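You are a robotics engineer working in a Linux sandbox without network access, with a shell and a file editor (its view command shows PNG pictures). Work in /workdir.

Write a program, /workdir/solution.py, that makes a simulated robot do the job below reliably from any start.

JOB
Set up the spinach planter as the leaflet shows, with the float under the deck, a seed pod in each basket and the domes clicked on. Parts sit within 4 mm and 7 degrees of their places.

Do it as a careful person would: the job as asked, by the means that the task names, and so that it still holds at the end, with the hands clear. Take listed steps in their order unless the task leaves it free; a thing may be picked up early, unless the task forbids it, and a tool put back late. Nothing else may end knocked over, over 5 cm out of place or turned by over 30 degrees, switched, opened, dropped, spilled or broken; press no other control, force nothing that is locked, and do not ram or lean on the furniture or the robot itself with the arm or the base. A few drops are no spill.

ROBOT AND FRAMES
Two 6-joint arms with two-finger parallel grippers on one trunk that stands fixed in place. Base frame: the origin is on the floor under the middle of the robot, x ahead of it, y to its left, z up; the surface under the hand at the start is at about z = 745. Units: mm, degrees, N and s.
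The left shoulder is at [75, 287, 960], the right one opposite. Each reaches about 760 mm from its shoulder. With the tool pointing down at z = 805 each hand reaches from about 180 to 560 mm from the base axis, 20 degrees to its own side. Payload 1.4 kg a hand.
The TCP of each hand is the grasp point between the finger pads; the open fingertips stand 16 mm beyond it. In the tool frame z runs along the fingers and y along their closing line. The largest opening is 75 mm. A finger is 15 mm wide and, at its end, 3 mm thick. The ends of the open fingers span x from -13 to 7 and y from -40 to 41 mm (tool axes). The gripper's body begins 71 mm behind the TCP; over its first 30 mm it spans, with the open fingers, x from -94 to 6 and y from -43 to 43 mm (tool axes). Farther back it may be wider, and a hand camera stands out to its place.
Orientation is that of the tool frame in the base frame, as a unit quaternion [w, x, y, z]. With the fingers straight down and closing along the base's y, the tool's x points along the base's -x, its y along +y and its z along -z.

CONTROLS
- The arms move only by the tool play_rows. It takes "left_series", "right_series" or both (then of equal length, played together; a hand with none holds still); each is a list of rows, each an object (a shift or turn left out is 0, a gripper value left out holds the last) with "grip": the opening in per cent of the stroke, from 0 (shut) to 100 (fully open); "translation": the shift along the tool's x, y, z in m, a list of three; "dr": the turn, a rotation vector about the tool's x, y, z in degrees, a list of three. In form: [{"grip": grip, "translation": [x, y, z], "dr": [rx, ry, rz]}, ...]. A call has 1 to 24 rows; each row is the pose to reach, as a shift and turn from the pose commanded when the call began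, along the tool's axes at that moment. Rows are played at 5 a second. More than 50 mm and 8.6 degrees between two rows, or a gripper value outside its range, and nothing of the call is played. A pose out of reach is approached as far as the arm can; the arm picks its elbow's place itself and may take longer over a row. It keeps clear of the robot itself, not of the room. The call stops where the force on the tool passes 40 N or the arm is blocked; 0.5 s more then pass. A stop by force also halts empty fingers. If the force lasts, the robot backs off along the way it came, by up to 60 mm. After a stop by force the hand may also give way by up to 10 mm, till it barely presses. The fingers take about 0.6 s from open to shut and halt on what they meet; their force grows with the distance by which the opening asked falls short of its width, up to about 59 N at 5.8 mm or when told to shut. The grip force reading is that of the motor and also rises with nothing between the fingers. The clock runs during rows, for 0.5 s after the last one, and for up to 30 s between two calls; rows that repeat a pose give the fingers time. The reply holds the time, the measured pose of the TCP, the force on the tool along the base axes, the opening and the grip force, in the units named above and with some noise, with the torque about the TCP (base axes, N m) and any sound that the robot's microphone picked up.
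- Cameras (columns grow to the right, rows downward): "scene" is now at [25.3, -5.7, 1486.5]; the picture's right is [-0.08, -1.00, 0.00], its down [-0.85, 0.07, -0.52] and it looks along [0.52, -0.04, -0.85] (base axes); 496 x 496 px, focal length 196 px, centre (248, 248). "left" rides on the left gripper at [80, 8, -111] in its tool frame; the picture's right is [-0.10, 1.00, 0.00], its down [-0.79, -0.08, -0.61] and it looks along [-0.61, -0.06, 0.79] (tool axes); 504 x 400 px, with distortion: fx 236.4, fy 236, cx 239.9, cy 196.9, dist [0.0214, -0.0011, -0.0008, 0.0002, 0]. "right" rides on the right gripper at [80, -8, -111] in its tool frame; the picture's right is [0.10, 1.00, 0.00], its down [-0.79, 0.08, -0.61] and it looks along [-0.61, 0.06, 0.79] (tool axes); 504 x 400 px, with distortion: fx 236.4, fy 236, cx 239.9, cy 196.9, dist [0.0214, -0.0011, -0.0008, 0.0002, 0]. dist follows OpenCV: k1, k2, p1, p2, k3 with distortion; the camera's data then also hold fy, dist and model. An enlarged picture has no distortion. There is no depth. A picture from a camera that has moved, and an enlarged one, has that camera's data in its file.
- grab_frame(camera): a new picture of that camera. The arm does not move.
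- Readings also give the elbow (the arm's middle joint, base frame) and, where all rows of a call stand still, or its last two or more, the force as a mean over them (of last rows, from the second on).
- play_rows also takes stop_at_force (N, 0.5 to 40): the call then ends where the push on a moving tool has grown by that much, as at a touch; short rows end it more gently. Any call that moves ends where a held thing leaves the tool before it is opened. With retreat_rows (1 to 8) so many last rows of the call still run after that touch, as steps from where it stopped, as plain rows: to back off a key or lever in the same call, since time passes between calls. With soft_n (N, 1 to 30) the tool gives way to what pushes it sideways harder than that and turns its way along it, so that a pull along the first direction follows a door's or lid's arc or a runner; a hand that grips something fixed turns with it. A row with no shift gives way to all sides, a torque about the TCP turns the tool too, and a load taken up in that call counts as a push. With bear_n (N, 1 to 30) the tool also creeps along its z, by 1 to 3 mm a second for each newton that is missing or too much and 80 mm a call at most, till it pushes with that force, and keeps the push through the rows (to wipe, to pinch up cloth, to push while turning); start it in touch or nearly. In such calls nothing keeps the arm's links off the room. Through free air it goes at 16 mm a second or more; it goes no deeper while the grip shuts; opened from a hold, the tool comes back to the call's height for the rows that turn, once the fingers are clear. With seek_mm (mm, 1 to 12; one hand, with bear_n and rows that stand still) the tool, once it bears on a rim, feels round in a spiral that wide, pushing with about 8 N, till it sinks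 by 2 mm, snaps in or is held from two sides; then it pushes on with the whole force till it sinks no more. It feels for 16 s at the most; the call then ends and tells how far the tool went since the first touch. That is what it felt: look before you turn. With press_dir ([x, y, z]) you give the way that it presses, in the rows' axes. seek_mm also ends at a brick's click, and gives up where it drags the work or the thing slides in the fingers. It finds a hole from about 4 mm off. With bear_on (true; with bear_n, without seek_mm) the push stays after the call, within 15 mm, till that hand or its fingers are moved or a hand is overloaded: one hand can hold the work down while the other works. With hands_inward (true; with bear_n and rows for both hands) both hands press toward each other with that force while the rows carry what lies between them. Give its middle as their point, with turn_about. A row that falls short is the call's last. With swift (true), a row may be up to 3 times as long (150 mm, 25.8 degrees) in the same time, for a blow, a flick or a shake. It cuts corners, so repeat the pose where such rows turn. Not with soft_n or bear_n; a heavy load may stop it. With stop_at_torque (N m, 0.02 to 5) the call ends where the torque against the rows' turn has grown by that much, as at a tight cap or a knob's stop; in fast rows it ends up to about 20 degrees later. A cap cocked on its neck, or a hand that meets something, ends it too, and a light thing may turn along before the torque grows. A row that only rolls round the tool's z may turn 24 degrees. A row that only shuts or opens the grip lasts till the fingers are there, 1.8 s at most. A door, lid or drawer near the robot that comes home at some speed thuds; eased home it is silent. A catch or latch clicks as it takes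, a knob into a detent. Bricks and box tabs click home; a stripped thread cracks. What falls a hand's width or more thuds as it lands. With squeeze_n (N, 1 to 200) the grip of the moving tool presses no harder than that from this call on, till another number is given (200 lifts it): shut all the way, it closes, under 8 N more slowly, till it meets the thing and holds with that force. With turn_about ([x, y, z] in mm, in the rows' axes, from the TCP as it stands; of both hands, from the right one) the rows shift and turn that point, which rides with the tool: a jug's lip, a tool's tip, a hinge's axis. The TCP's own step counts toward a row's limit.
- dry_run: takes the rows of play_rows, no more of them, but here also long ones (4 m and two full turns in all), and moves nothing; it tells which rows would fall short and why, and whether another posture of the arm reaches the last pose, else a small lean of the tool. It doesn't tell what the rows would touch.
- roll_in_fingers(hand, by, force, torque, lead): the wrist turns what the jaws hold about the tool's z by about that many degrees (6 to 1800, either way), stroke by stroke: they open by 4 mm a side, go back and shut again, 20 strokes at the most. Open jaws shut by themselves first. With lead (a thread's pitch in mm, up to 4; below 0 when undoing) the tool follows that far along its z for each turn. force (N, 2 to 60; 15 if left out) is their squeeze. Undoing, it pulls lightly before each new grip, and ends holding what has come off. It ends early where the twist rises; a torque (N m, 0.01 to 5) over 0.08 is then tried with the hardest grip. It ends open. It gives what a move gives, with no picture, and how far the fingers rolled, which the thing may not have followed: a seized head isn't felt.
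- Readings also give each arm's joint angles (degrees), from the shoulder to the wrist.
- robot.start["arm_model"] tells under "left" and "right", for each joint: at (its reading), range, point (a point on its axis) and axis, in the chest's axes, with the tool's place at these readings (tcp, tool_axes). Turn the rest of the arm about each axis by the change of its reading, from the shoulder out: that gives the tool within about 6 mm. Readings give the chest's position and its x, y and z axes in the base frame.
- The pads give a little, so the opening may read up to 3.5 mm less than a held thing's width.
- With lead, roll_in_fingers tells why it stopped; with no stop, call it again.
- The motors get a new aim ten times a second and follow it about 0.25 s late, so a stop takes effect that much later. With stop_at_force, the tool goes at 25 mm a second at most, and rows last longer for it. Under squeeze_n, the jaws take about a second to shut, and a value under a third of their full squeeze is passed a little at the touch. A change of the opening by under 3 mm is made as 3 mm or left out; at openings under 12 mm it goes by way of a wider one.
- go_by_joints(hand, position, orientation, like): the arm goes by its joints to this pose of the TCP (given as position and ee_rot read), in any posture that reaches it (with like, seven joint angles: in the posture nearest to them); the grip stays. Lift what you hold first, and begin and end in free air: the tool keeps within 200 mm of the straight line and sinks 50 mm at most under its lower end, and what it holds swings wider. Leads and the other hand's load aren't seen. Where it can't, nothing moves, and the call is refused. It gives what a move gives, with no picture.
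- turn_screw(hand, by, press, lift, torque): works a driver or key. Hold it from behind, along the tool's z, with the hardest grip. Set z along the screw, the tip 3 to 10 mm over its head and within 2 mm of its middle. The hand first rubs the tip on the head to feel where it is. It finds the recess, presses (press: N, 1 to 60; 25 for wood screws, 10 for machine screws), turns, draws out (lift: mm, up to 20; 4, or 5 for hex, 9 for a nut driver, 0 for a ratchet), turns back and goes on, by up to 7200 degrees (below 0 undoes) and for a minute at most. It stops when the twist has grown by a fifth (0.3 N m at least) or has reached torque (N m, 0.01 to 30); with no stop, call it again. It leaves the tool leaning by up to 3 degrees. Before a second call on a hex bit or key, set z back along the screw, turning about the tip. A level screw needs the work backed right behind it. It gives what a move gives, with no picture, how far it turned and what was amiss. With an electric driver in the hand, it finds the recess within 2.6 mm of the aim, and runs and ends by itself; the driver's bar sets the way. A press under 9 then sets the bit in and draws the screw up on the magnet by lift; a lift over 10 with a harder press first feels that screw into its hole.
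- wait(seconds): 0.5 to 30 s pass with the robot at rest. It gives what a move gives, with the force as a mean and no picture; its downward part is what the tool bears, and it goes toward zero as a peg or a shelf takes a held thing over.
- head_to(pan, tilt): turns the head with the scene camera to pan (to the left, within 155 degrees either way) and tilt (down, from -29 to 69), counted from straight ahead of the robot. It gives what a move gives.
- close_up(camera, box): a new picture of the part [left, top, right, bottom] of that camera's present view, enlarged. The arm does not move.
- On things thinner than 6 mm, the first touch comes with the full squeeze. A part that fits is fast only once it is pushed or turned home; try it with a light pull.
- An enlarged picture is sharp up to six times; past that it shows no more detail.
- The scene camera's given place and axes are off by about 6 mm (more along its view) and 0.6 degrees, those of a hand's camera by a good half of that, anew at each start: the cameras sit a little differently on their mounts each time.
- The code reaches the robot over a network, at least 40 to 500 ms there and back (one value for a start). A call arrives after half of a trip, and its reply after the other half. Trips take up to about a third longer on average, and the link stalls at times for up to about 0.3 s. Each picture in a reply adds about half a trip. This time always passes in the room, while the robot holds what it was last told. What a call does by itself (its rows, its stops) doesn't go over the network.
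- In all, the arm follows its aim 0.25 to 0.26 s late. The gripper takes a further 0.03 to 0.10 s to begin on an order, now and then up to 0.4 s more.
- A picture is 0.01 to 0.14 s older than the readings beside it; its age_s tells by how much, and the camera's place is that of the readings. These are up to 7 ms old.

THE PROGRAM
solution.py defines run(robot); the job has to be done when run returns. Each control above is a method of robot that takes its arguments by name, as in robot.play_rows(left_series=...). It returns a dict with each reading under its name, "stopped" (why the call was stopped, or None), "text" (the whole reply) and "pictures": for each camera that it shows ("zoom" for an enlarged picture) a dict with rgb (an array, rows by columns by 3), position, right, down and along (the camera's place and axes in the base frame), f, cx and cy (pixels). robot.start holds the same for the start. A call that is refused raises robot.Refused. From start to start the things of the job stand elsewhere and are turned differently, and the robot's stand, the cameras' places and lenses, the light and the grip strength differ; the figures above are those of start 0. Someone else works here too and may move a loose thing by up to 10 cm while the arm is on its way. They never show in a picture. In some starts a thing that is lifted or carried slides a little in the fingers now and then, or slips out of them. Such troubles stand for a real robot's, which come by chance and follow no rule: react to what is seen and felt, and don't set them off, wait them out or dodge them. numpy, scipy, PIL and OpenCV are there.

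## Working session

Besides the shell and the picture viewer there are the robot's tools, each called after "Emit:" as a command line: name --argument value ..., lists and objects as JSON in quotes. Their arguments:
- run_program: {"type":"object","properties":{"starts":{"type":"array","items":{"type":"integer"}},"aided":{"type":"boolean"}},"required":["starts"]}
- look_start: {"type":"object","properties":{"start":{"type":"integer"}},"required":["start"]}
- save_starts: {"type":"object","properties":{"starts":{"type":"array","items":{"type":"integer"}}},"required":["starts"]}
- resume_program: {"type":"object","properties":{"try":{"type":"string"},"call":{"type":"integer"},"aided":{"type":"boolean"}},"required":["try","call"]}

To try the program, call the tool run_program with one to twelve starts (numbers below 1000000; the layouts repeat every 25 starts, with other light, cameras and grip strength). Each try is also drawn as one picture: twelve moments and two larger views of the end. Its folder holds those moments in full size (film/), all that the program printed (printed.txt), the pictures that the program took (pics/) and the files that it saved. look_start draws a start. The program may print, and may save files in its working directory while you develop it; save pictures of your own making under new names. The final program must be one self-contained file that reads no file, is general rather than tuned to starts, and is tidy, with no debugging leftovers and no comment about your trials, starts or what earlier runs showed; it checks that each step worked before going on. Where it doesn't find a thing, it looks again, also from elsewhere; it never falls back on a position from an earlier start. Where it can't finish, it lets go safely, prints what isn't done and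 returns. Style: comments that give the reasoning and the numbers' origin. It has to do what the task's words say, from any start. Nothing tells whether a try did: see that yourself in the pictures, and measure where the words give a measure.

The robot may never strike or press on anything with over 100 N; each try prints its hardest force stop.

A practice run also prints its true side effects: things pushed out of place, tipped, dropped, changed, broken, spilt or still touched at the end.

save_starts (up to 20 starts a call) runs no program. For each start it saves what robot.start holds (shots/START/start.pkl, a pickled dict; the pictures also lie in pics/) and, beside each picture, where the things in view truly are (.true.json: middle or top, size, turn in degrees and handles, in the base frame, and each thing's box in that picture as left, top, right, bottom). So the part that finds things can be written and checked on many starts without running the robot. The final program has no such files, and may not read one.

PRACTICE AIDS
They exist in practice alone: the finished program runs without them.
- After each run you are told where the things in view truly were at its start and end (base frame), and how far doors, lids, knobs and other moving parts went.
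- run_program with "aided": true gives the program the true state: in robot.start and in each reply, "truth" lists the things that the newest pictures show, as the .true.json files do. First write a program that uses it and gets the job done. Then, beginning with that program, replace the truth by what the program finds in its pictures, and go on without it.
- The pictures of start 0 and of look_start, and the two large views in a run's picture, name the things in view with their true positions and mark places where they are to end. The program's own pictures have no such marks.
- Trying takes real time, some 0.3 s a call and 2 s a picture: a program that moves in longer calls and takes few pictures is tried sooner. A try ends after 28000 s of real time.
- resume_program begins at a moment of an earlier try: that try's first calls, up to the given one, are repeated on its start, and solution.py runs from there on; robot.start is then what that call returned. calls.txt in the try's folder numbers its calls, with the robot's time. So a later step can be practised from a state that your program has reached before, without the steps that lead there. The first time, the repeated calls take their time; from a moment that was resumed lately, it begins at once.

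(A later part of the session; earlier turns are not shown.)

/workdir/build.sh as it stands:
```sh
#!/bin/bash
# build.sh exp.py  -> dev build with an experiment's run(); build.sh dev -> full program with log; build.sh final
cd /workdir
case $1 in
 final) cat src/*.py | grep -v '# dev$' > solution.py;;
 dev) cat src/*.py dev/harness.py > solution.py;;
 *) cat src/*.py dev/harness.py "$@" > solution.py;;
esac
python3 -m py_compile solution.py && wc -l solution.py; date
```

```bash
cd /workdir && cat src/70_job.py dev/harness.py
```

```text
# ---------------------------------------------------------------------------
# The job
# ---------------------------------------------------------------------------
FLOOR_Z, LEDGE_Z, BASKET_Z, POD_Z = 4.0, 62.0, 38.5, 42.0  # where the parts' undersides end, in the tank


class Job:
    def __init__(self, robot):
        self.robot = robot
        self.arms = {hand: Arm(robot, hand) for hand in HANDS}
        self.loose = []   # the parts that wait on the bench
        self.fitted = []  # the parts in the planter, with poses in the tank's frame

    # -- the room -----------------------------------------------------------
    def assembly(self, tank=None):
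        tank = self.tank if tank is None else tank
        return placed(TANK, tank) + [solid.at(tank) for thing in self.fitted for solid in thing.solids]

    def solids(self, without=None):
        things = [thing for thing in self.loose + [self.holder] if thing is not without]
        return self.assembly() + [solid for thing in things for solid in thing.solids]

    def room(self, without=None, more=()):
        return Room(self.board.solids + TRUNK + self.clutter + self.solids(without) + list(more))

    def travel(self, arm, goal, opening=None, margin=22, park_other=True):
        """Take an arm to these joint angles by a clear route, the other arm out of the way."""
        other = self.arms[OTHER[arm.hand]]
        if park_other:
            self.park(other)
        if not arm.aim_known:
            arm.take_aim()
        room = self.room(more=other.solids())
        way = route(arm, goal, max(opening or 0, arm.opening), room, margin)
        arm.follow(arm.paced(way, 30 if arm.held else 40), opening)

    def park(self, arm):
        if abs(arm.q - PARK[arm.hand]).max() > 3:
            self.travel(arm, PARK[arm.hand], margin=35, park_other=False)

    # -- getting to know the scene ------------------------------------------
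    def prepare(self):
        for arm in self.arms.values():
            arm.follow(arm.paced([arm.q, PARK[arm.hand]], 40))
        self.head = head = Head(self.robot)
        view = head.look(corners((250, -380, BOARD_Z), (650, 330, 830)))
        fit = find_long_part(view, TANK, TANK_HEIGHT, BOARD_Z, range(-12, 13, 3))
        view = head.look(apply(fit.pose, corners((-50, -185, 0), (240, 185, 70))))
        fit = Fit(view, TANK, fit.pose, spread((20, 20, 8), (0.6, 0.6, 4)))
        self.tank = level(fit.pose, BOARD_Z)
        head.anchor(fit.pose, self.tank)
        view.pose = head.correction @ view.given
        view.blockers = placed(TANK, self.tank)
        for shape, height, foot in ((DECK, DECK_THICKNESS, BOARD_Z + 10), (BAR, 38, BOARD_Z)):
            fit = find_long_part(view, shape, height, foot, range(-9, 10, 3))
            fit = Fit(view, shape, level(fit.pose, foot), spread((20, 20, 0.5), (0.1, 0.1, 4)))
            self.loose.append(Thing(shape, fit.pose))
            note(shape.name, fit.support, fit.count, fit.pose[:3, 3])  # dev
        dev_frame(self)  # dev
        views = self.wide_views()
        self.board = Board(views, self.tank)
        fit = find_holder(views[2], self.tank)
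        self.holder = Thing(HOLDER, level(fit.pose, BOARD_Z))
        self.loose += [Thing(POST, self.holder.pose @ T) for T in HOLDER.holes]
        note("holder", fit.support, fit.count, fit.pose[:3, 3], "tank", self.tank[:3, 3])  # dev
        self.clutter = []
        self.survey(views, first=True)
        for arm in self.arms.values():
            self.calibrate(arm)

    def wide_views(self):
        return [self.head.look(corners((180, low, BENCH_Z), (720, low + 560, 800))) for low in (180, -280, -740)]

    def survey(self, views=None, first=False):
        """List the small parts on the bench anew, with the scene camera."""
        for arm in self.arms.values():
            self.park(arm)
        self.loose = [thing for thing in self.loose if thing.shape in (DECK, BAR, POST)]
        known, found, clutter = self.solids(), [], []
        for view in views or self.wide_views():
            view.blockers = known
            search = Search(view, self.board, known + self.clutter)
            clutter += search.clutter() if first else []
            found += search.all()
        self.clutter += clutter
        for shape, T, quality in sorted(found, key=lambda f: -f[2]):
            thing = Thing(shape, T)
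            if quality > 0.63 and all(norm(thing.middle - other.middle) > 22 for other in self.loose):
                self.loose.append(thing)
                note("survey", round(quality, 2), off_truth(shape, T))  # dev

    def calibrate(self, arm):
        """Look at the tank from the postures that tell most about the arm's errors, and fit those."""
        deck = next(thing for thing in self.loose if thing.shape is DECK)
        both = Group([(TANK, np.eye(4)), (DECK, inv(self.tank) @ deck.pose)])
        middle, room, postures = apply(self.tank, (40, 0, 50)), self.room(), []
        for roll, side, lean, distance in product((-100, -50, 0, 50, 100), (-30, 0, 30), (-40, -20, 0, 20), (260, 340)):
            R = turn(Z * heading(middle - BASE[arm.hand])) @ turn(vec(side, lean, 0)) @ tool_axes(roll)
            q = inverse(arm.hand, pose(middle - R @ (arm.mount[:3, 3] + distance * unit(vec(-0.25, 0, 1))), R))
            if slack(q) > 3 and room.gaps(arm.balls(q, 75)).min() > 45:
                postures.append((q, arm.sensitivity(q, arm.camera(q), self.tank)[0] / vec(0.6, 0.6, 0.6, 0.15, 0.15, 0.15)[:, None]))
        while len(arm.sightings) < 7 and postures:
            gains = [np.linalg.slogdet(np.eye(6) + J @ arm.covariance @ J.T)[1] - 0.004 * abs(q - arm.q).max() for q, J in postures]
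            self.travel(arm, postures.pop(int(np.argmax(gains)))[0], margin=45)
            view, starts = arm.look(), [self.tank]
            if len(arm.sightings) < 3:
                rolled = [pose(view.eye, turn(view.pose[:3, 2] * roll)) @ shifted(self.tank, -view.eye) for roll in range(-8, 9, 2)]
                starts = [T for T, _ in sorted((slide(view, both, T, 40, 2) for T in rolled), key=lambda s: -s[1])[:3]]
            prior = np.linalg.inv(4 * arm.doubt(view.angles, self.tank))
            fit = max((Fit(view, both, self.tank, prior, T, (8, 6, 4, 2.5, 2, 2)) for T in starts), key=lambda f: f.count)
            note("calib", arm.hand, fit.count, round(fit.support, 2), gap(self.tank, fit.pose))  # dev
            if fit.support > 0.7:
                arm.learn(view, fit, self.tank)
        note(arm.errors)  # dev

    # -- looking with a hand ------------------------------------------------
    def find_again(self, arm, thing):
        """The part as the hand camera shows it now."""
        shape = thing.shape
        if shape in (DECK, BAR, POST):
            view = arm.look()
            view.blockers = self.solids(without=thing)
            prior = spread((8, 8, 1.5), (0.3, 0.3, 2)) if shape is not POST else spread((1.5, 1.5, 1), (2, 2, 1))
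            fit = Fit(view, shape, thing.pose, prior, reaches=(8, 6, 4, 2.5, 2))
            keep("again", view, shape, fit.pose, arm)  # dev
            note("again", shape.name, round(fit.support, 2), fit.count, gap(thing.pose, fit.pose), off_truth(shape, fit.pose))  # dev
            if fit.support < 0.5:
                raise Trouble(f"the {shape.name} is not where it was seen")
            return Thing(shape, fit.pose)
        view = arm.look(thing.middle + corners((-60, -60, 0), (60, 60, 1)), 0)
        view.blockers = self.assembly() + [s for t in self.loose + [self.holder] if t.shape in (DECK, BAR, POST, HOLDER) for s in t.solids]
        found = Search(view, self.board, view.blockers + self.clutter).all()
        found = [(Thing(s, T), quality) for s, T, quality in found if s is shape]
        found = [f for f in found if norm(f[0].middle - thing.middle) < 25]
        keep("again", view, shape, found[0][0].pose if found else thing.pose, arm)  # dev
        if not found:
            raise Trouble(f"the {shape.name} is not where it was seen")
        note("again", round(found[0][1], 2), found[0][0].middle - thing.middle, off_truth(shape, found[0][0].pose))  # dev
        return found[0][0]

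    def still_there(self, arm, thing):
        """A last look from close by, as someone may have moved the part."""
        view = arm.look(thing.points if thing.shape not in (DECK, BAR, POST) else None)
        view.blockers = self.solids(without=thing)
        fit = Fit(view, thing.shape, thing.pose, spread(1.5, 1.5 if thing.shape is not POST else 0.5), reaches=(8, 5, 3, 2))
        keep("close", view, thing.shape, fit.pose, arm)  # dev
        note("close", round(fit.support, 2), fit.count, round(fit.surprise, 1), gap(thing.pose, fit.pose), off_truth(thing.shape, fit.pose))  # dev
        if fit.support < 0.45:
            raise Trouble(f"the {thing.shape.name} is no longer under the hand")

    def see_held(self, arm, view, slip=1.0):
        """Refit the held part's pose in the fingers, which fix it sideways but let it slide and swing."""
        expected, fingers = arm.tool @ arm.held.pose, view.fingers
        prior = spread_about(arm.tool @ pose(PAD), expected, (1.5 * slip, 0.7, 1.5 * slip), (1, 3 * slip, 1))
        view.blockers, view.fingers = [], fingers + (self.solids() if arm.held.shape is not DECK else [])
        fit = Fit(view, arm.held.shape, expected, prior, reaches=(10, 6, 4, 2.5, 2))
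        view.fingers = fingers
        keep("held", view, arm.held.shape, fit.pose, arm)  # dev
        note("held", round(fit.support, 2), fit.count, round(fit.surprise, 1), gap(arm.held.pose, inv(arm.tool) @ fit.pose), off_truth(arm.held.shape, fit.pose))  # dev
        if fit.support > 0.5:
            arm.held = Thing(arm.held.shape, inv(arm.tool) @ fit.pose)

    def see_tank(self, arm, view, hidden=()):
        """The tank's pose as this arm sees it from its present posture."""
        plain = [thing for thing in self.fitted if thing.shape in (DECK, BASKET)]
        view.blockers = [s.at(self.tank) for thing in self.fitted + list(hidden) if thing not in plain for s in thing.solids]
        view.blockers += placed(arm.held.shape, arm.tool @ arm.held.pose) if arm.held else []
        prior = np.linalg.inv(2 * arm.doubt(view.angles, self.tank) + np.diag(vec(2, 2, 0, 0, 0, 0.5) ** 2))
        fit = Fit(view, Group([(TANK, np.eye(4))] + [(t.shape, t.pose) for t in plain]), self.tank, prior, reaches=(8, 6, 4, 2.5, 2))
        keep("tank", view, TANK, fit.pose, arm)  # dev
        note("tank", round(fit.support, 2), fit.count, round(fit.surprise, 1), gap(self.tank, fit.pose))  # dev
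        return fit.pose if fit.support > 0.5 else self.tank

    # -- handling -----------------------------------------------------------
    def plan(self, seat, things, arms):
        """The best (arm, thing, grasp, stance) for bringing one of these things to a seat."""
        grasps, best, limit = grasps_of(seat.shape), None, np.inf
        places = {hand: placing(arm, seat, self.tank @ seat.pose, grasps, self.room()) for hand, arm in self.arms.items()}
        picks = [(arm, thing, picking(arm, thing, grasps, self.room(without=thing))) for arm in arms for thing in things]
        for arm, thing, pick in picks:
            limit, i = best_grasp(pick, places[arm.hand], limit)
            if i is not None:
                best = arm, thing, grasps[i], pick.best(i)
        # A part that lies the wrong way up for both hands is passed from one to the other.
        for arm, thing, pick in picks if isinstance(seat.shape, Lathe) and limit > 14 else ():
            own = np.array([g.cost for g in grasps]) / 2 + 8
            order = [i for i in np.argsort(own + pick.bounds.min(1))[:30] if own[i] + pick.best(i).cost < limit]
            for i in sorted(order, key=lambda i: own[i] + pick.best(i).cost)[:4]:
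                for cost, _ in second_grasps(grasps[i], places[OTHER[arm.hand]])[:1]:
                    if own[i] + pick.best(i).cost + cost < limit:
                        limit, best = own[i] + pick.best(i).cost + cost, (arm, thing, grasps[i], pick.best(i))
        if best is None:
            raise Trouble(f"no way to bring a {seat.shape.name} to its place")
        note("plan", best[0].hand, round(limit, 1), best[1].middle, "tilt", round(angle(best[1].pose[:3, 2], Z)), "q", best[0].roughly(best[3].tool).round(), best[3].opening, "hold", apply(best[2].pose, PAD), round(angle(best[2].pose[:3, 2], -Z)))  # dev
        return best

    def pick(self, seat):
        shape = seat.shape
        arm, thing, grasp, stance = self.plan(seat, [t for t in self.loose if t.shape is shape], self.arms.values())
        self.travel(arm, arm.solve(backed(stance.tool, STANDOFF)), stance.opening)
        self.loose[self.loose.index(thing)] = thing = self.find_again(arm, thing)
        arm, thing, grasp, stance = self.plan(seat, [thing], [arm])
        step = gap(arm.tool, backed(stance.tool, STANDOFF))
        if norm(step[:3]) > 15 or norm(step[3:]) > 15:
            self.travel(arm, arm.solve(backed(stance.tool, STANDOFF)), stance.opening)
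        arm.glide(backed(stance.tool, STANDOFF - 10), backed(stance.tool, 32), grip=stance.opening)
        self.still_there(arm, thing)
        arm.glide(stance.tool, speed=8)
        arm.settle(stance.tool, PAD, vec(2, 2, 1.5, 2, 2, 2 if shape not in (DECK, BAR) else 1), 3)
        tool = arm.tool  # dev
        self.close_on(arm, shape, grasp, stance.tool)
        note("grip", gap(stance.tool, tool), "width", arm.opening, arm.reply[arm.hand + "_gripper_force"], "moved", gap(tool, arm.tool))  # dev
        self.loose.remove(thing)
        arm.glide(shifted(stance.tool, (50 if shape is POST else 20) * Z), speed=8)
        note("lift", arm.aim - arm.load - arm.angles, arm.reply[arm.hand + "_force"])  # dev
        self.see_held(arm, arm.look(apply(arm.tool, arm.held.points)))
        return arm

    def close_on(self, arm, shape, grasp, tool):
        """Shut the fingers on a part for which `tool` was the right pose; they centre it sideways."""
        arm.grip(0, squeeze_n=shape.squeeze)
        if not -5 < arm.opening - grasp.width < 4:
            raise Trouble(f"the fingers closed to {arm.opening:.0f} mm on the {shape.name}")
        off = apply(inv(arm.tool) @ tool, PAD) - PAD
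        arm.held = Thing(shape, shifted(inv(grasp.pose), off * (1, 0, 1)))

    def stance_for(self, arm, seat, tank):
        """The tool's pose with the held part seated, and the height and opening at which to let go."""
        stance = placing(arm, seat, tank @ seat.pose, [Grasp(inv(arm.held.pose), arm.opening + 1, 0)], self.room()).best(0)
        if stance.tool is None:
            return None
        drop = apply(inv(tank @ seat.pose) @ stance.tool @ arm.held.pose, 0 * Z)[2]
        return shifted(stance.tool, -drop * Z), drop, stance.opening

    def hand_over(self, giver, seat):
        """Pass the held part to the other hand, over the board behind the tank."""
        taker, shape = self.arms[OTHER[giver.hand]], seat.shape
        place = placing(taker, seat, self.tank @ seat.pose, grasps_of(shape), self.room())
        first = Grasp(inv(giver.held.pose), giver.opening, 0)
        tool, grasp = meeting(giver, taker, second_grasps(first, place), self.room(), apply(self.tank, (110, 0, 180)))
        self.travel(giver, giver.solve(tool))
        self.see_held(giver, giver.look(apply(giver.tool, giver.held.points)))
        tool = giver.tool @ giver.held.pose @ grasp.pose
        note("meet", tool[:3, 3], giver.q, taker.solve(tool), "hold", apply(grasp.pose, PAD), round(angle(grasp.pose[:3, 2], -Z)))  # dev
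        self.travel(taker, taker.solve(backed(tool, STANDOFF)), grasp.width + 18, park_other=False)
        keep("meet", taker.look(), shape, giver.tool @ giver.held.pose, taker)  # dev
        taker.glide(backed(tool, 30), tool, speed=8)
        taker.settle(tool, PAD, vec(2, 2, 2, 3, 3, 3), 3)
        self.close_on(taker, shape, grasp, tool)
        note("taken", taker.opening, gap(tool, taker.tool))  # dev
        giver.held = None
        giver.grip(first.width + 14)
        giver.glide(backed(giver.tool, 50))
        self.travel(giver, PARK[giver.hand], park_other=False)
        return taker

    def lookout(self, arm, seat, seated):
        """A posture beside the seat from which the held part shows against wood, and the tank too."""
        options, room, assembly = [], self.room(), self.assembly()
        for aside, up in product((60, 80, 105, -60, -80, 0), (15, 35)):
            tool = shifted(seated, aside * self.tank[:3, 0] + (seat.entry + up) * Z)
            q = arm.roughly(tool)
            if slack(q) > 2 and room.gaps(arm.balls(q, arm.opening)).min() > 10:
                eye, points = apply(tool, arm.mount[:3, 3]), apply(tool @ arm.held.pose, arm.held.shape.balls[:, :3])
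                behind = np.any([solid.hides(eye, 3 * points - 2 * eye) for solid in assembly], 0).mean()
                options.append((4 * behind + abs(aside) / 100 + 0.5 * (aside < 0) + up / 50 + strain(q) / 2, tool))
        return arm.solve(min(options, key=lambda o: o[0])[1] if options else shifted(seated, (seat.entry + 15) * Z))

    def place(self, arm, seat):
        shape = seat.shape
        if self.stance_for(arm, seat, self.tank) is None and isinstance(shape, Lathe):
            arm, slip = self.hand_over(arm, seat), 2.0
        else:
            slip = 1.0
        self.travel(arm, self.lookout(arm, seat, self.stance_for(arm, seat, self.tank)[0]))
        view = arm.look()
        self.see_held(arm, view, slip)
        tank = self.see_tank(arm, view)
        seated, drop, opening = self.stance_for(arm, seat, tank)
        tip = arm.held.pose[:3, 3]
        tolerance = vec(seat.play / 2, seat.play / 2, 2, 1, 1, 0.3 if shape in (DECK, BAR) else 5)
        note("place", "q", arm.q.round(), "drop", round(drop, 1), "open", opening)  # dev
        above = shifted(seated, (seat.entry + 15) * Z)
        if norm(gap(arm.tool, above)[3:]) > 20:
            self.travel(arm, arm.solve(above))
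        stages = {FLOAT: (16,), DECK: (seat.entry + 4, TANK_HEIGHT - LEDGE_Z + 3)}.get(shape, (seat.entry + 4,))
        for way, height in zip(([above], []), stages):
            arm.glide(*way, shifted(seated, height * Z), speed=10)
            arm.settle(shifted(seated, height * Z), tip, tolerance)
            note("at", height, gap(shifted(seated, height * Z) @ pose(tip), arm.tool @ pose(tip)))  # dev
        if shape in (POST, BAR):  # dev
            v = arm.look(); keep("entry", v, shape, arm.tool @ arm.held.pose, arm); note(off_truth(shape, arm.tool @ arm.held.pose))  # dev
            keep("head", self.head.look(apply(self.tank, corners((-50, -185, 0), (50, 185, 290)))), shape, arm.tool @ arm.held.pose)  # dev
        arm.glide(shifted(seated, drop * Z), speed=6)
        note("in", gap(shifted(seated, drop * Z) @ pose(tip), arm.tool @ pose(tip)), arm.reply[arm.hand + "_force"])  # dev
        if shape in (DOME, POST, BAR):
            for force in (5, 10, 15, 20, 25, 30) if shape is DOME else (3, 6, 10, 15):
                arm.follow([arm.solve(shifted(seated, min(arm.tool[2, 3] - seated[2, 3] - 2, 0 if shape is not DOME else -2) * Z))], push=force)
                note("push", force, gap(seated @ pose(tip), arm.tool @ pose(tip)), arm.reply[arm.hand + "_force"])  # dev
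                if "click" in arm.reply["text"]:
                    break
            arm.follow([arm.angles], rest=1)
        at = arm.tool
        arm.held = None
        arm.grip(opening)
        arm.glide(backed(at, STANDOFF))
        view = arm.look()
        tank = self.see_tank(arm, view, [Thing(shape, seat.pose)])
        view.blockers = self.assembly(tank)[len(TANK.solids):] + [s.at(tank) for s in TANK.walls]
        fit = Fit(view, shape, tank @ seat.pose, spread(2, 2), reaches=(8, 6, 4, 2.5, 2))
        keep("placed", view, shape, fit.pose, arm)  # dev
        note("placed", round(fit.support, 2), fit.count, gap(tank @ seat.pose, fit.pose), "TRUE", in_tank(shape, fit.pose))  # dev
        self.fitted.append(Thing(shape, level(inv(tank) @ fit.pose, LEDGE_Z) if shape is DECK else seat.pose))
        self.tank = level(tank, BOARD_Z)

    def seats(self):
        yield Seat(FLOAT, pose((0, FLOAT_Y, FLOOR_Z)), TANK_HEIGHT - FLOOR_Z, 2.5, (2, 4, 7))
        yield Seat(DECK, pose((0, 0, LEDGE_Z)), FLOOR_Z + FLOAT.height - LEDGE_Z, 1.4, (2, 4, 6))
        deck = next((thing.pose for thing in self.fitted if thing.shape is DECK), pose())
        holes = [level(deck @ pose(y * Y), 0) for y in HOLES_Y]
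        for T in holes[::-1]:
            yield Seat(BASKET, shifted(T, BASKET_Z * Z), LEDGE_Z + DECK_THICKNESS - BASKET_Z, 4, (3, 5, 7, 9))
        for T in holes[::-1]:
            yield Seat(POD, shifted(T, POD_Z * Z), BASKET_Z + BASKET.height - POD_Z, 4, (4, 7, 10, 13, 17, 22))
        for T in holes:
            yield Seat(DOME, shifted(T, (BASKET_Z + 46) * Z), 15, 2, (0,))
        for y in (SOCKET_Y, -SOCKET_Y):
            yield Seat(POST, pose((0, y, 20)), 50, 1.5, (0,))
        yield Seat(BAR, pose((0, 0, 205)), 20, 1.5, (0,))

    def recover(self):
        for arm in self.arms.values():
            if abs(arm.q - PARK[arm.hand]).max() > 3:
                arm.held = None
                arm.grip(min(arm.opening + 20, 75))
                arm.glide(backed(arm.tool, 40))
        self.survey()


def run(robot):
    job = Job(robot)
    dev_start(job) or job.prepare()
    for k, seat in enumerate(job.seats()):
        if dev_skip(job, k, seat):  # dev
            continue  # dev
        for _ in range(3):
            try:
                job.place(job.pick(seat), seat)
                break
            except Trouble as trouble:
                print(trouble)
                job.recover()
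    for arm in job.arms.values():
        job.park(arm)
    job.head.look(apply(job.tank, corners((-50, -185, 0), (50, 185, 260))))
    print("done")

# ---- development only: log every call for replay ----
import pickle as _pk, traceback as _tb
np.set_printoptions(precision=1, suppress=True, linewidth=220)
_NAMES = {'net basket': 'basket', 'spinach seed pod': 'pod', 'grow dome': 'dome', 'water float': 'float', 'lamp post': 'post',
          'planter deck': 'deck', 'grow light bar': 'light bar', 'planter tank': 'tank'}
_D = {}
def _pack(r):
    r = dict(r)
    r['pictures'] = {c: dict(p, rgb=cv2.imencode('.png', p['rgb'], [cv2.IMWRITE_PNG_COMPRESSION, 1])[1]) for c, p in r.get('pictures', {}).items()}
    return r
class _Logged:
    def __init__(s, robot):
        s._r = robot; s.start = robot.start; s.Refused = robot.Refused
        if _STATE: s.start = dict(robot.start, pictures={h: robot.grab_frame(camera=h)['pictures'][h] for h in HANDS})
        s._f = open('log.pkl', 'wb'); _pk.dump(('start', {}, _pack(robot.start)), s._f); s.n = 0; s.truth = robot.start.get('truth')
    def __getattr__(s, name):
        f = getattr(s._r, name)
        def call(**k):
            s.n += 1
            try: r = f(**k)
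            except s.Refused as e:
                _pk.dump((name, k, {'refused': str(e)}), s._f); s._f.flush(); raise
            if 'job' in _D: r['_aims'] = {h: (a.aim.copy(), a.load.copy()) for h, a in _D['job'].arms.items()}
            _pk.dump((name, k, _pack(r)), s._f); s._f.flush()
            s.truth = r.get('truth', s.truth)
            if dev_sound(r) or r.get('stopped'): note('HEARD', dev_sound(r), r.get('stopped'))
            return r
        return call
def dev_sound(r):
    return ' '.join(l for l in r.get('text', '').split('\n') if any(w in l.lower() for w in ('sound', 'click', 'thud', 'heard')))
def note(*a):
    _D['out'].write('[%d] %s\n' % (_D['R'].n, ' '.join(str(x) for x in a))); _D['out'].flush()
def keep(tag, view, shape, T, arm=None):
    job = _D.get('job')
    _pk.dump(dict(n=_D['R'].n, tag=tag, pose=view.pose, shape=shape.name, T=T, tool=arm and arm.tool, opening=arm and arm.opening, M=_D.get('M'),
                  blockers=[(s.points, s.planes) for s in view.blockers], tank=job and job.tank, board=job and hasattr(job, 'board') and job.board.pose,
                  held=arm and arm.held and arm.held.pose, fitted=job and [(t.shape.name, t.pose) for t in job.fitted]), _D['keep']); _D['keep'].flush()
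def _truths(name):
    return [t for t in _D['R'].truth or [] if _NAMES.get(t['name'], t['name']) == name or name in t['name']]
def dev_frame(job):
    _D['job'] = job
    d = _truths('deck')
    if d: _D['true_tank'] = pose(vec(d[0]['centre'][0] - 100, d[0]['centre'][1], 757)); _D['M'] = job.tank @ inv(_D['true_tank'])
def _nearest(shape, T):
    c = apply(T, (0, 0, {TANK: 35, DECK: 8, BAR: 19}.get(shape) or shape.height / 2))
    ts = _truths(shape.name)
    if not ts or 'M' not in _D: return None, c
    return min(ts, key=lambda t: norm(apply(_D['M'], t['centre']) - c)), c
def off_truth(shape, T):
    t, c = _nearest(shape, T)
    head = '%s@%s tilt %.0f' % (shape.name, c.round(), angle(T[:3, 2], Z))
    return head if t is None else head + ' ERR %s true tilt %s' % (c - apply(_D['M'], t['centre']), t.get('tilt'))
def in_tank(shape, T):
    t, c = _nearest(shape, T)
    k = _truths('tank')
    return None if t is None else (vec(*t['centre']) - (vec(*k[0]['centre']) * (1, 1, 0) + 757 * Z if k else _D['true_tank'][:3, 3]), t.get('tilt'), t.get('turn'), k and k[0]['centre'])
_STATE = None
_ONLY = None
def dev_skip(job, k, seat):
    if _STATE and k < _D['k']: return True
    if _ONLY and not _ONLY(job, k, seat): return True
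    th = lambda t: (t.shape.name, t.pose)
    st = dict(k=k, n=_D['R'].n, tank=job.tank, loose=[th(t) for t in job.loose], fitted=[th(t) for t in job.fitted], holder=job.holder.pose, board=job.board.pose,
              clutter=[s.points for s in job.clutter], M=_D.get('M'), true_tank=_D.get('true_tank'), correction=job.head.correction,
              arms={h: {n: getattr(a, n) for n in ('errors', 'covariance', 'aim', 'load', 'base_angle', 'mount', 'q')} for h, a in job.arms.items()})
    _pk.dump(st, open('state%02d.pkl' % k, 'wb'))
    note('=====', k, seat.shape.name)
def dev_start(job):
    if not _STATE: return False
    import base64
    st = _pk.loads(base64.b64decode(_STATE)); S = {s.name: s for s in (DECK, BAR, BASKET, POD, DOME, FLOAT, POST)}
    _D.update(job=job, k=st['k'], M=st['M'], true_tank=st['true_tank'])
    job.tank = st['tank']; job.loose = [Thing(S[n], T) for n, T in st['loose']]; job.fitted = [Thing(S[n], T) for n, T in st['fitted']]
    job.holder = Thing(HOLDER, st['holder']); job.clutter = [Solid(p) for p in st['clutter']]
    job.board = Board.__new__(Board); job.board.pose = st['board']
    job.board.solids = [box((0, 2000), (-2000, 2000), (0, BENCH_Z)), box(*zip(-BOARD_HALF, BOARD_HALF), (-20, 0)).at(job.board.pose)]
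    job.head = Head.__new__(Head); job.head.robot = job.robot; job.head.correction = st['correction']
    job.head.whole = View(job.robot.grab_frame(camera='scene')['pictures']['scene']); job.head.whole.pose = st['correction'] @ job.head.whole.given
    for h, a in job.arms.items(): a.__dict__.update(st['arms'][h])
    return True
_run = run
def run(robot):
    import builtins
    _D.update(out=open('out.txt', 'w'), keep=open('keep.pkl', 'wb'), R=_Logged(robot)); lines = []
    def _print(*a):
        lines.append(' '.join(str(x) for x in a)); note('PRINT', lines[-1])
    globals()['print'] = _print
    try: _run(_D['R'])
    except Exception: _print(_tb.format_exc()[-500:])
    builtins.print('\n'.join(lines)[-600:])
```

```bash
cd /workdir && cat > dev/only1.py <<'E'
_ONLY = lambda job, k, seat: k in (0, 1, 2, 6, 13, 14, 15, 16)
E
./build.sh dev/only1.py
```

```text
1844 solution.py
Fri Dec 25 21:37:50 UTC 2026
```

Emit:
run_program --starts '[0,10,3,9]' --aided true

```text
start 0: the program ran to its end; ended at 290 s after 161 calls; force stops 0; side effects: sp dome2 is still touched; picture: runs/013_start0/film.png
truly, at the start (base frame, mm): water float middle [438.0, -433.0, 792.0], turned 54.0 degrees; planter deck middle [466.0, -30.0, 775.0], turned -90.0 degrees; net basket middle [419.0, 388.0, 772.0], turned 54.0 degrees; spinach seed pod middle [572.0, 224.0, 788.0], turned -98.0 degrees; net basket middle [373.0, 297.0, 784.0], turned 168.0 degrees; spinach seed pod middle [608.0, 366.0, 776.0], turned -117.0 degrees; net basket middle [343.0, 195.0, 784.0], turned -90.0 degrees; spinach seed pod middle [339.0, 361.0, 776.0], turned -12.0 degrees; net basket middle [437.0, 196.0, 784.0], turned 77.0 degrees; spinach seed pod middle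 [279.0, 240.0, 776.0], turned -165.0 degrees; lamp post middle [566.0, -278.0, 857.0], turned -90.0 degrees; lamp post middle [566.0, -352.0, 857.0], turned -90.0 degrees; grow light bar middle [580.0, -3.0, 776.0], turned 89.0 degrees; grow dome middle [432.0, -291.0, 774.0], turned 20.0 degrees; grow dome middle [325.0, -444.0, 762.0], turned 106.0 degrees; grow dome middle [326.0, -339.0, 774.0], turned 171.0 degrees
truly, at the end (base frame, mm): water float middle [366.0, -145.0, 808.0], turned 68.0 degrees; planter deck middle [465.0, -32.0, 775.0], turned -89.0 degrees; net basket middle [365.0, -96.0, 788.0], turned 23.0 degrees; spinach seed pod middle [572.0, 224.0, 788.0], turned -98.0 degrees; net basket middle [373.0, 297.0, 784.0], turned 168.0 degrees; spinach seed pod middle [608.0, 366.0, 776.0], turned -117.0 degrees; net basket middle [343.0, 195.0, 784.0], turned -90.0 degrees; spinach seed pod middle [339.0, 361.0, 776.0], turned -12.0 degrees; net basket middle [437.0, 196.0, 784.0], turned 77.0 degrees; spinach seed pod middle [279.0, 240.0, 776.0], turned -165.0 degrees; lamp post middle [566.0, -278.0, 857.0], turned -90.0 degrees; lamp post middle [566.0, -352.0, 857.0], turned -90.0 degrees; grow light bar middle [580.0, -3.0, 776.0], turned 89.0 degrees; grow dome middle [432.0, -291.0, 774.0], turned 20.0 degrees; grow dome middle [422.0, -90.0, 888.0], turned 135.0 degrees; grow dome middle [326.0, -339.0, 774.0], turned 171.0 degrees
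y to bring a deck to its place
no way to bring a deck to its place
the fingers closed to 32 mm on the pod
the fingers closed to 34 mm on the pod
the fingers closed to 34 mm on the pod
Traceback (most recent call last):
  File "solution.py", line 1841, in run
    try: _run(_D['R'])
         ~~~~^^^^^^^^^
  File "solution.py", line 1744, in run
    job.place(job.pick(seat), seat)
    ~~~~~~~~~^^^^^^^^^^^^^^^^^^^^^^
  File "solution.py", line 1675, in place
    seated, drop, opening = self.stance_for(arm, seat, tank)
    ^^^^^^^^^^^^^^^^^^^^^
TypeError: cannot unpack non-iterable NoneType object

start 10: the program ran to its end; ended at 299 s after 148 calls; force stops 0; side effects: sp dome2 is still touched; picture: runs/013_start10/film.png
truly, at the start (base frame, mm): water float middle [499.0, -298.0, 804.0], turned 15.0 degrees; planter deck middle [466.0, 20.0, 775.0], turned -90.0 degrees; net basket middle [422.0, 281.0, 784.0], turned -169.0 degrees; spinach seed pod middle [614.0, 370.0, 788.0], turned -56.0 degrees; net basket middle [542.0, 431.0, 772.0], turned 109.0 degrees; spinach seed pod middle [578.0, 291.0, 788.0], turned -12.0 degrees; net basket middle [418.0, 364.0, 784.0], turned -5.0 degrees; spinach seed pod middle [636.0, 308.0, 776.0], turned 116.0 degrees; net basket middle [316.0, 335.0, 784.0], turned 138.0 degrees; spinach seed pod middle [487.0, 392.0, 788.0], turned 1.0 degrees; lamp post middle [566.0, -228.0, 857.0], turned -90.0 degrees; lamp post middle [566.0, -302.0, 857.0], turned -90.0 degrees; grow light bar middle [561.0, 20.0, 776.0], turned -90.0 degrees; grow dome middle [517.0, -385.0, 762.0], turned 38.0 degrees; grow dome middle [385.0, -387.0, 762.0], turned 177.0 degrees; grow dome middle [410.0, -260.0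, 774.0], turned 75.0 degrees
truly, at the end (base frame, mm): water float middle [366.0, -95.0, 808.0], turned 74.0 degrees; planter deck middle [367.0, 19.0, 827.0], turned -90.0 degrees; net basket middle [366.0, -42.0, 822.0], turned 132.0 degrees; spinach seed pod middle [614.0, 370.0, 788.0], turned -56.0 degrees; net basket middle [542.0, 431.0, 772.0], turned 109.0 degrees; spinach seed pod middle [578.0, 291.0, 788.0], turned -12.0 degrees; net basket middle [418.0, 364.0, 784.0], turned -5.0 degrees; spinach seed pod middle [636.0, 308.0, 776.0], turned 116.0 degrees; net basket middle [316.0, 335.0, 784.0], turned 138.0 degrees; spinach seed pod middle [487.0, 392.0, 788.0], turned 1.0 degrees; lamp post middle [566.0, -228.0, 857.0], turned -90.0 degrees; grow light bar middle [561.0, 20.0, 776.0], turned -90.0 degrees; grow dome middle [424.0, -39.0, 888.0], turned -153.0 degrees; grow dome middle [410.0, -260.0, 774.0], turned 75.0 degrees; planter tank middle [366.0, 20.0, 792.0], turned -90.0 degrees; oak board middle [456.0, 20.0, 771.0], turned -90.0 degrees
the fingers closed to 34 mm on the pod
the fingers closed to 30 mm on the pod
the fingers closed to 31 mm on the pod
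Traceback (most recent call last):
  File "solution.py", line 1841, in run
    try: _run(_D['R'])
         ~~~~^^^^^^^^^
  File "solution.py", line 1744, in run
    job.place(job.pick(seat), seat)
    ~~~~~~~~~^^^^^^^^^^^^^^^^^^^^^^
  File "solution.py", line 1675, in place
    seated, drop, opening = self.stance_for(arm, seat, tank)
    ^^^^^^^^^^^^^^^^^^^^^
TypeError: cannot unpack non-iterable NoneType object

start 3: the program ran to its end; ended at 575 s after 320 calls; force stops 0; side effects: none; picture: runs/013_start3/film.png
truly, at the start (base frame, mm): water float middle [413.0, -335.0, 792.0], turned 29.0 degrees; planter deck middle [516.0, 70.0, 775.0], turned -90.0 degrees; net basket middle [432.0, 389.0, 784.0], turned 165.0 degrees; spinach seed pod middle [331.0, 359.0, 776.0], turned -87.0 degrees; net basket middle [558.0, 479.0, 772.0], turned -66.0 degrees; spinach seed pod middle [544.0, 362.0, 788.0], turned -52.0 degrees; net basket middle [645.0, 301.0, 784.0], turned -177.0 degrees; spinach seed pod middle [374.0, 367.0, 788.0], turned 67.0 degrees; net basket middle [374.0, 468.0, 772.0], turned -124.0 degrees; lamp post middle [616.0, -178.0, 857.0], turned -90.0 degrees; lamp post middle [616.0, -252.0, 857.0], turned -90.0 degrees; grow light bar middle [611.0, 70.0, 776.0], turned -90.0 degrees; grow dome middle [543.0, -203.0, 774.0], turned 116.0 degrees; grow dome middle [427.0, -260.0, 774.0], turned -36.0 degrees; grow dome middle [471.0, -175.0, 774.0], turned -90.0 degrees; grow dome middle [579.0, -381.0, 762.0], turned 13.0 degrees
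truly, at the end (base frame, mm): water float middle [415.0, -44.0, 808.0], turned 105.0 degrees; planter deck middle [416.0, 71.0, 827.0], turned -90.0 degrees; net basket middle [417.0, 9.0, 822.0], turned 133.0 degrees; spinach seed pod middle [331.0, 359.0, 776.0], turned -87.0 degrees; net basket middle [558.0, 479.0, 772.0], turned -66.0 degrees; spinach seed pod middle [544.0, 362.0, 788.0], turned -52.0 degrees; net basket middle [645.0, 301.0, 784.0], turned -177.0 degrees; spinach seed pod middle [374.0, 367.0, 788.0], turned 68.0 degrees; net basket middle [374.0, 468.0, 772.0], turned -124.0 degrees; spinach seed pod middle [571.0, 300.0, 788.0], turned -170.0 degrees; lamp post middle [438.0, 232.0, 857.0], turned -77.0 degrees; lamp post middle [414.0, 232.0, 877.0], turned -99.0 degrees; grow light bar middle [421.0, 67.0, 942.0], turned -88.0 degrees; grow dome middle [541.0, -204.0, 774.0], turned 115.0 degrees; grow dome middle [417.0, 9.0, 861.0], turned -3.0 degrees; grow dome middle [556.0, 17.0, 779.0], turned -95.0 degrees
arm was stopped: stopped in row 2 (right hand): the arm was blocked (hand on something outside); the commanded pose is now the measured one
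no place for the hands to pass the dome
the right arm was stopped: stopped in row 3 (right hand): the arm was blocked; the commanded pose is now the measured one
the right arm was stopped: stopped in row 2 (right hand): the arm was blocked (hand on something outside); the commanded pose is now the measured one
no way to bring a post to its place
no way to bring a post to its place
no way to bring a post to its place
no way to bring a post to its place
done

start 9: the program ran to its end; ended at 361 s after 189 calls; force stops 0; side effects: sp deck is still touched; sp dome3 is still touched; picture: runs/013_start9/film.png
truly, at the start (base frame, mm): water float middle [464.0, -547.0, 756.0], turned -110.0 degrees; planter deck middle [516.0, -80.0, 775.0], turned -90.0 degrees; net basket middle [367.0, 172.0, 784.0], turned 117.0 degrees; spinach seed pod middle [399.0, 321.0, 776.0], turned -34.0 degrees; net basket middle [530.0, 258.0, 784.0], turned -39.0 degrees; spinach seed pod middle [469.0, 233.0, 788.0], turned -34.0 degrees; net basket middle [467.0, 165.0, 784.0], turned -56.0 degrees; spinach seed pod middle [618.0, 222.0, 788.0], turned -95.0 degrees; net basket middle [526.0, 335.0, 772.0], turned 33.0 degrees; spinach seed pod middle [640.0, 287.0, 788.0], turned -165.0 degrees; lamp post middle [616.0, -328.0, 857.0], turned -90.0 degrees; lamp post middle [616.0, -402.0, 857.0], turned -90.0 degrees; grow light bar middle [611.0, -80.0, 776.0], turned -90.0 degrees; grow dome middle [541.0, -368.0, 774.0], turned -163.0 degrees; grow dome middle [364.0, -363.0, 774.0], turned 113.0 degrees; grow dome middle [459.0, -357.0, 774.0], turned -2.0 degrees
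truly, at the end (base frame, mm): water float middle [432.0, -144.0, 810.0], turned -86.0 degrees; planter deck middle [418.0, -31.0, 824.0], turned -81.0 degrees; net basket middle [413.0, -86.0, 844.0], turned 78.0 degrees; spinach seed pod middle [399.0, 321.0, 776.0], turned -34.0 degrees; net basket middle [530.0, 258.0, 784.0], turned -39.0 degrees; spinach seed pod middle [469.0, 233.0, 788.0], turned -34.0 degrees; net basket middle [467.0, 165.0, 784.0], turned -56.0 degrees; spinach seed pod middle [618.0, 222.0, 788.0], turned -95.0 degrees; net basket middle [526.0, 335.0, 772.0], turned 33.0 degrees; spinach seed pod middle [640.0, 287.0, 788.0], turned -165.0 degrees; lamp post middle [616.0, -328.0, 857.0], turned -90.0 degrees; lamp post middle [616.0, -402.0, 857.0], turned -90.0 degrees; grow light bar middle [611.0, -80.0, 776.0], turned -90.0 degrees; grow dome middle [541.0, -368.0, 774.0], turned -163.0 degrees; grow dome middle [364.0, -363.0, 774.0], turned 113.0 degrees; grow dome middle [485.0, -158.0, 885.0], turned -2.0 degrees
the fingers closed to 34 mm on the pod
the fingers closed to 33 mm on the pod
the fingers closed to 34 mm on the pod
no place for the hands to pass the dome
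Traceback (most recent call last):
  File "solution.py", line 1841, in run
    try: _run(_D['R'])
         ~~~~^^^^^^^^^
  File "solution.py", line 1744, in run
    job.place(job.pick(seat), seat)
    ~~~~~~~~~^^^^^^^^^^^^^^^^^^^^^^
  File "solution.py", line 1675, in place
    seated, drop, opening = self.stance_for(arm, seat, tank)
    ^^^^^^^^^^^^^^^^^^^^^
TypeError: cannot unpack non-iterable NoneType object
```

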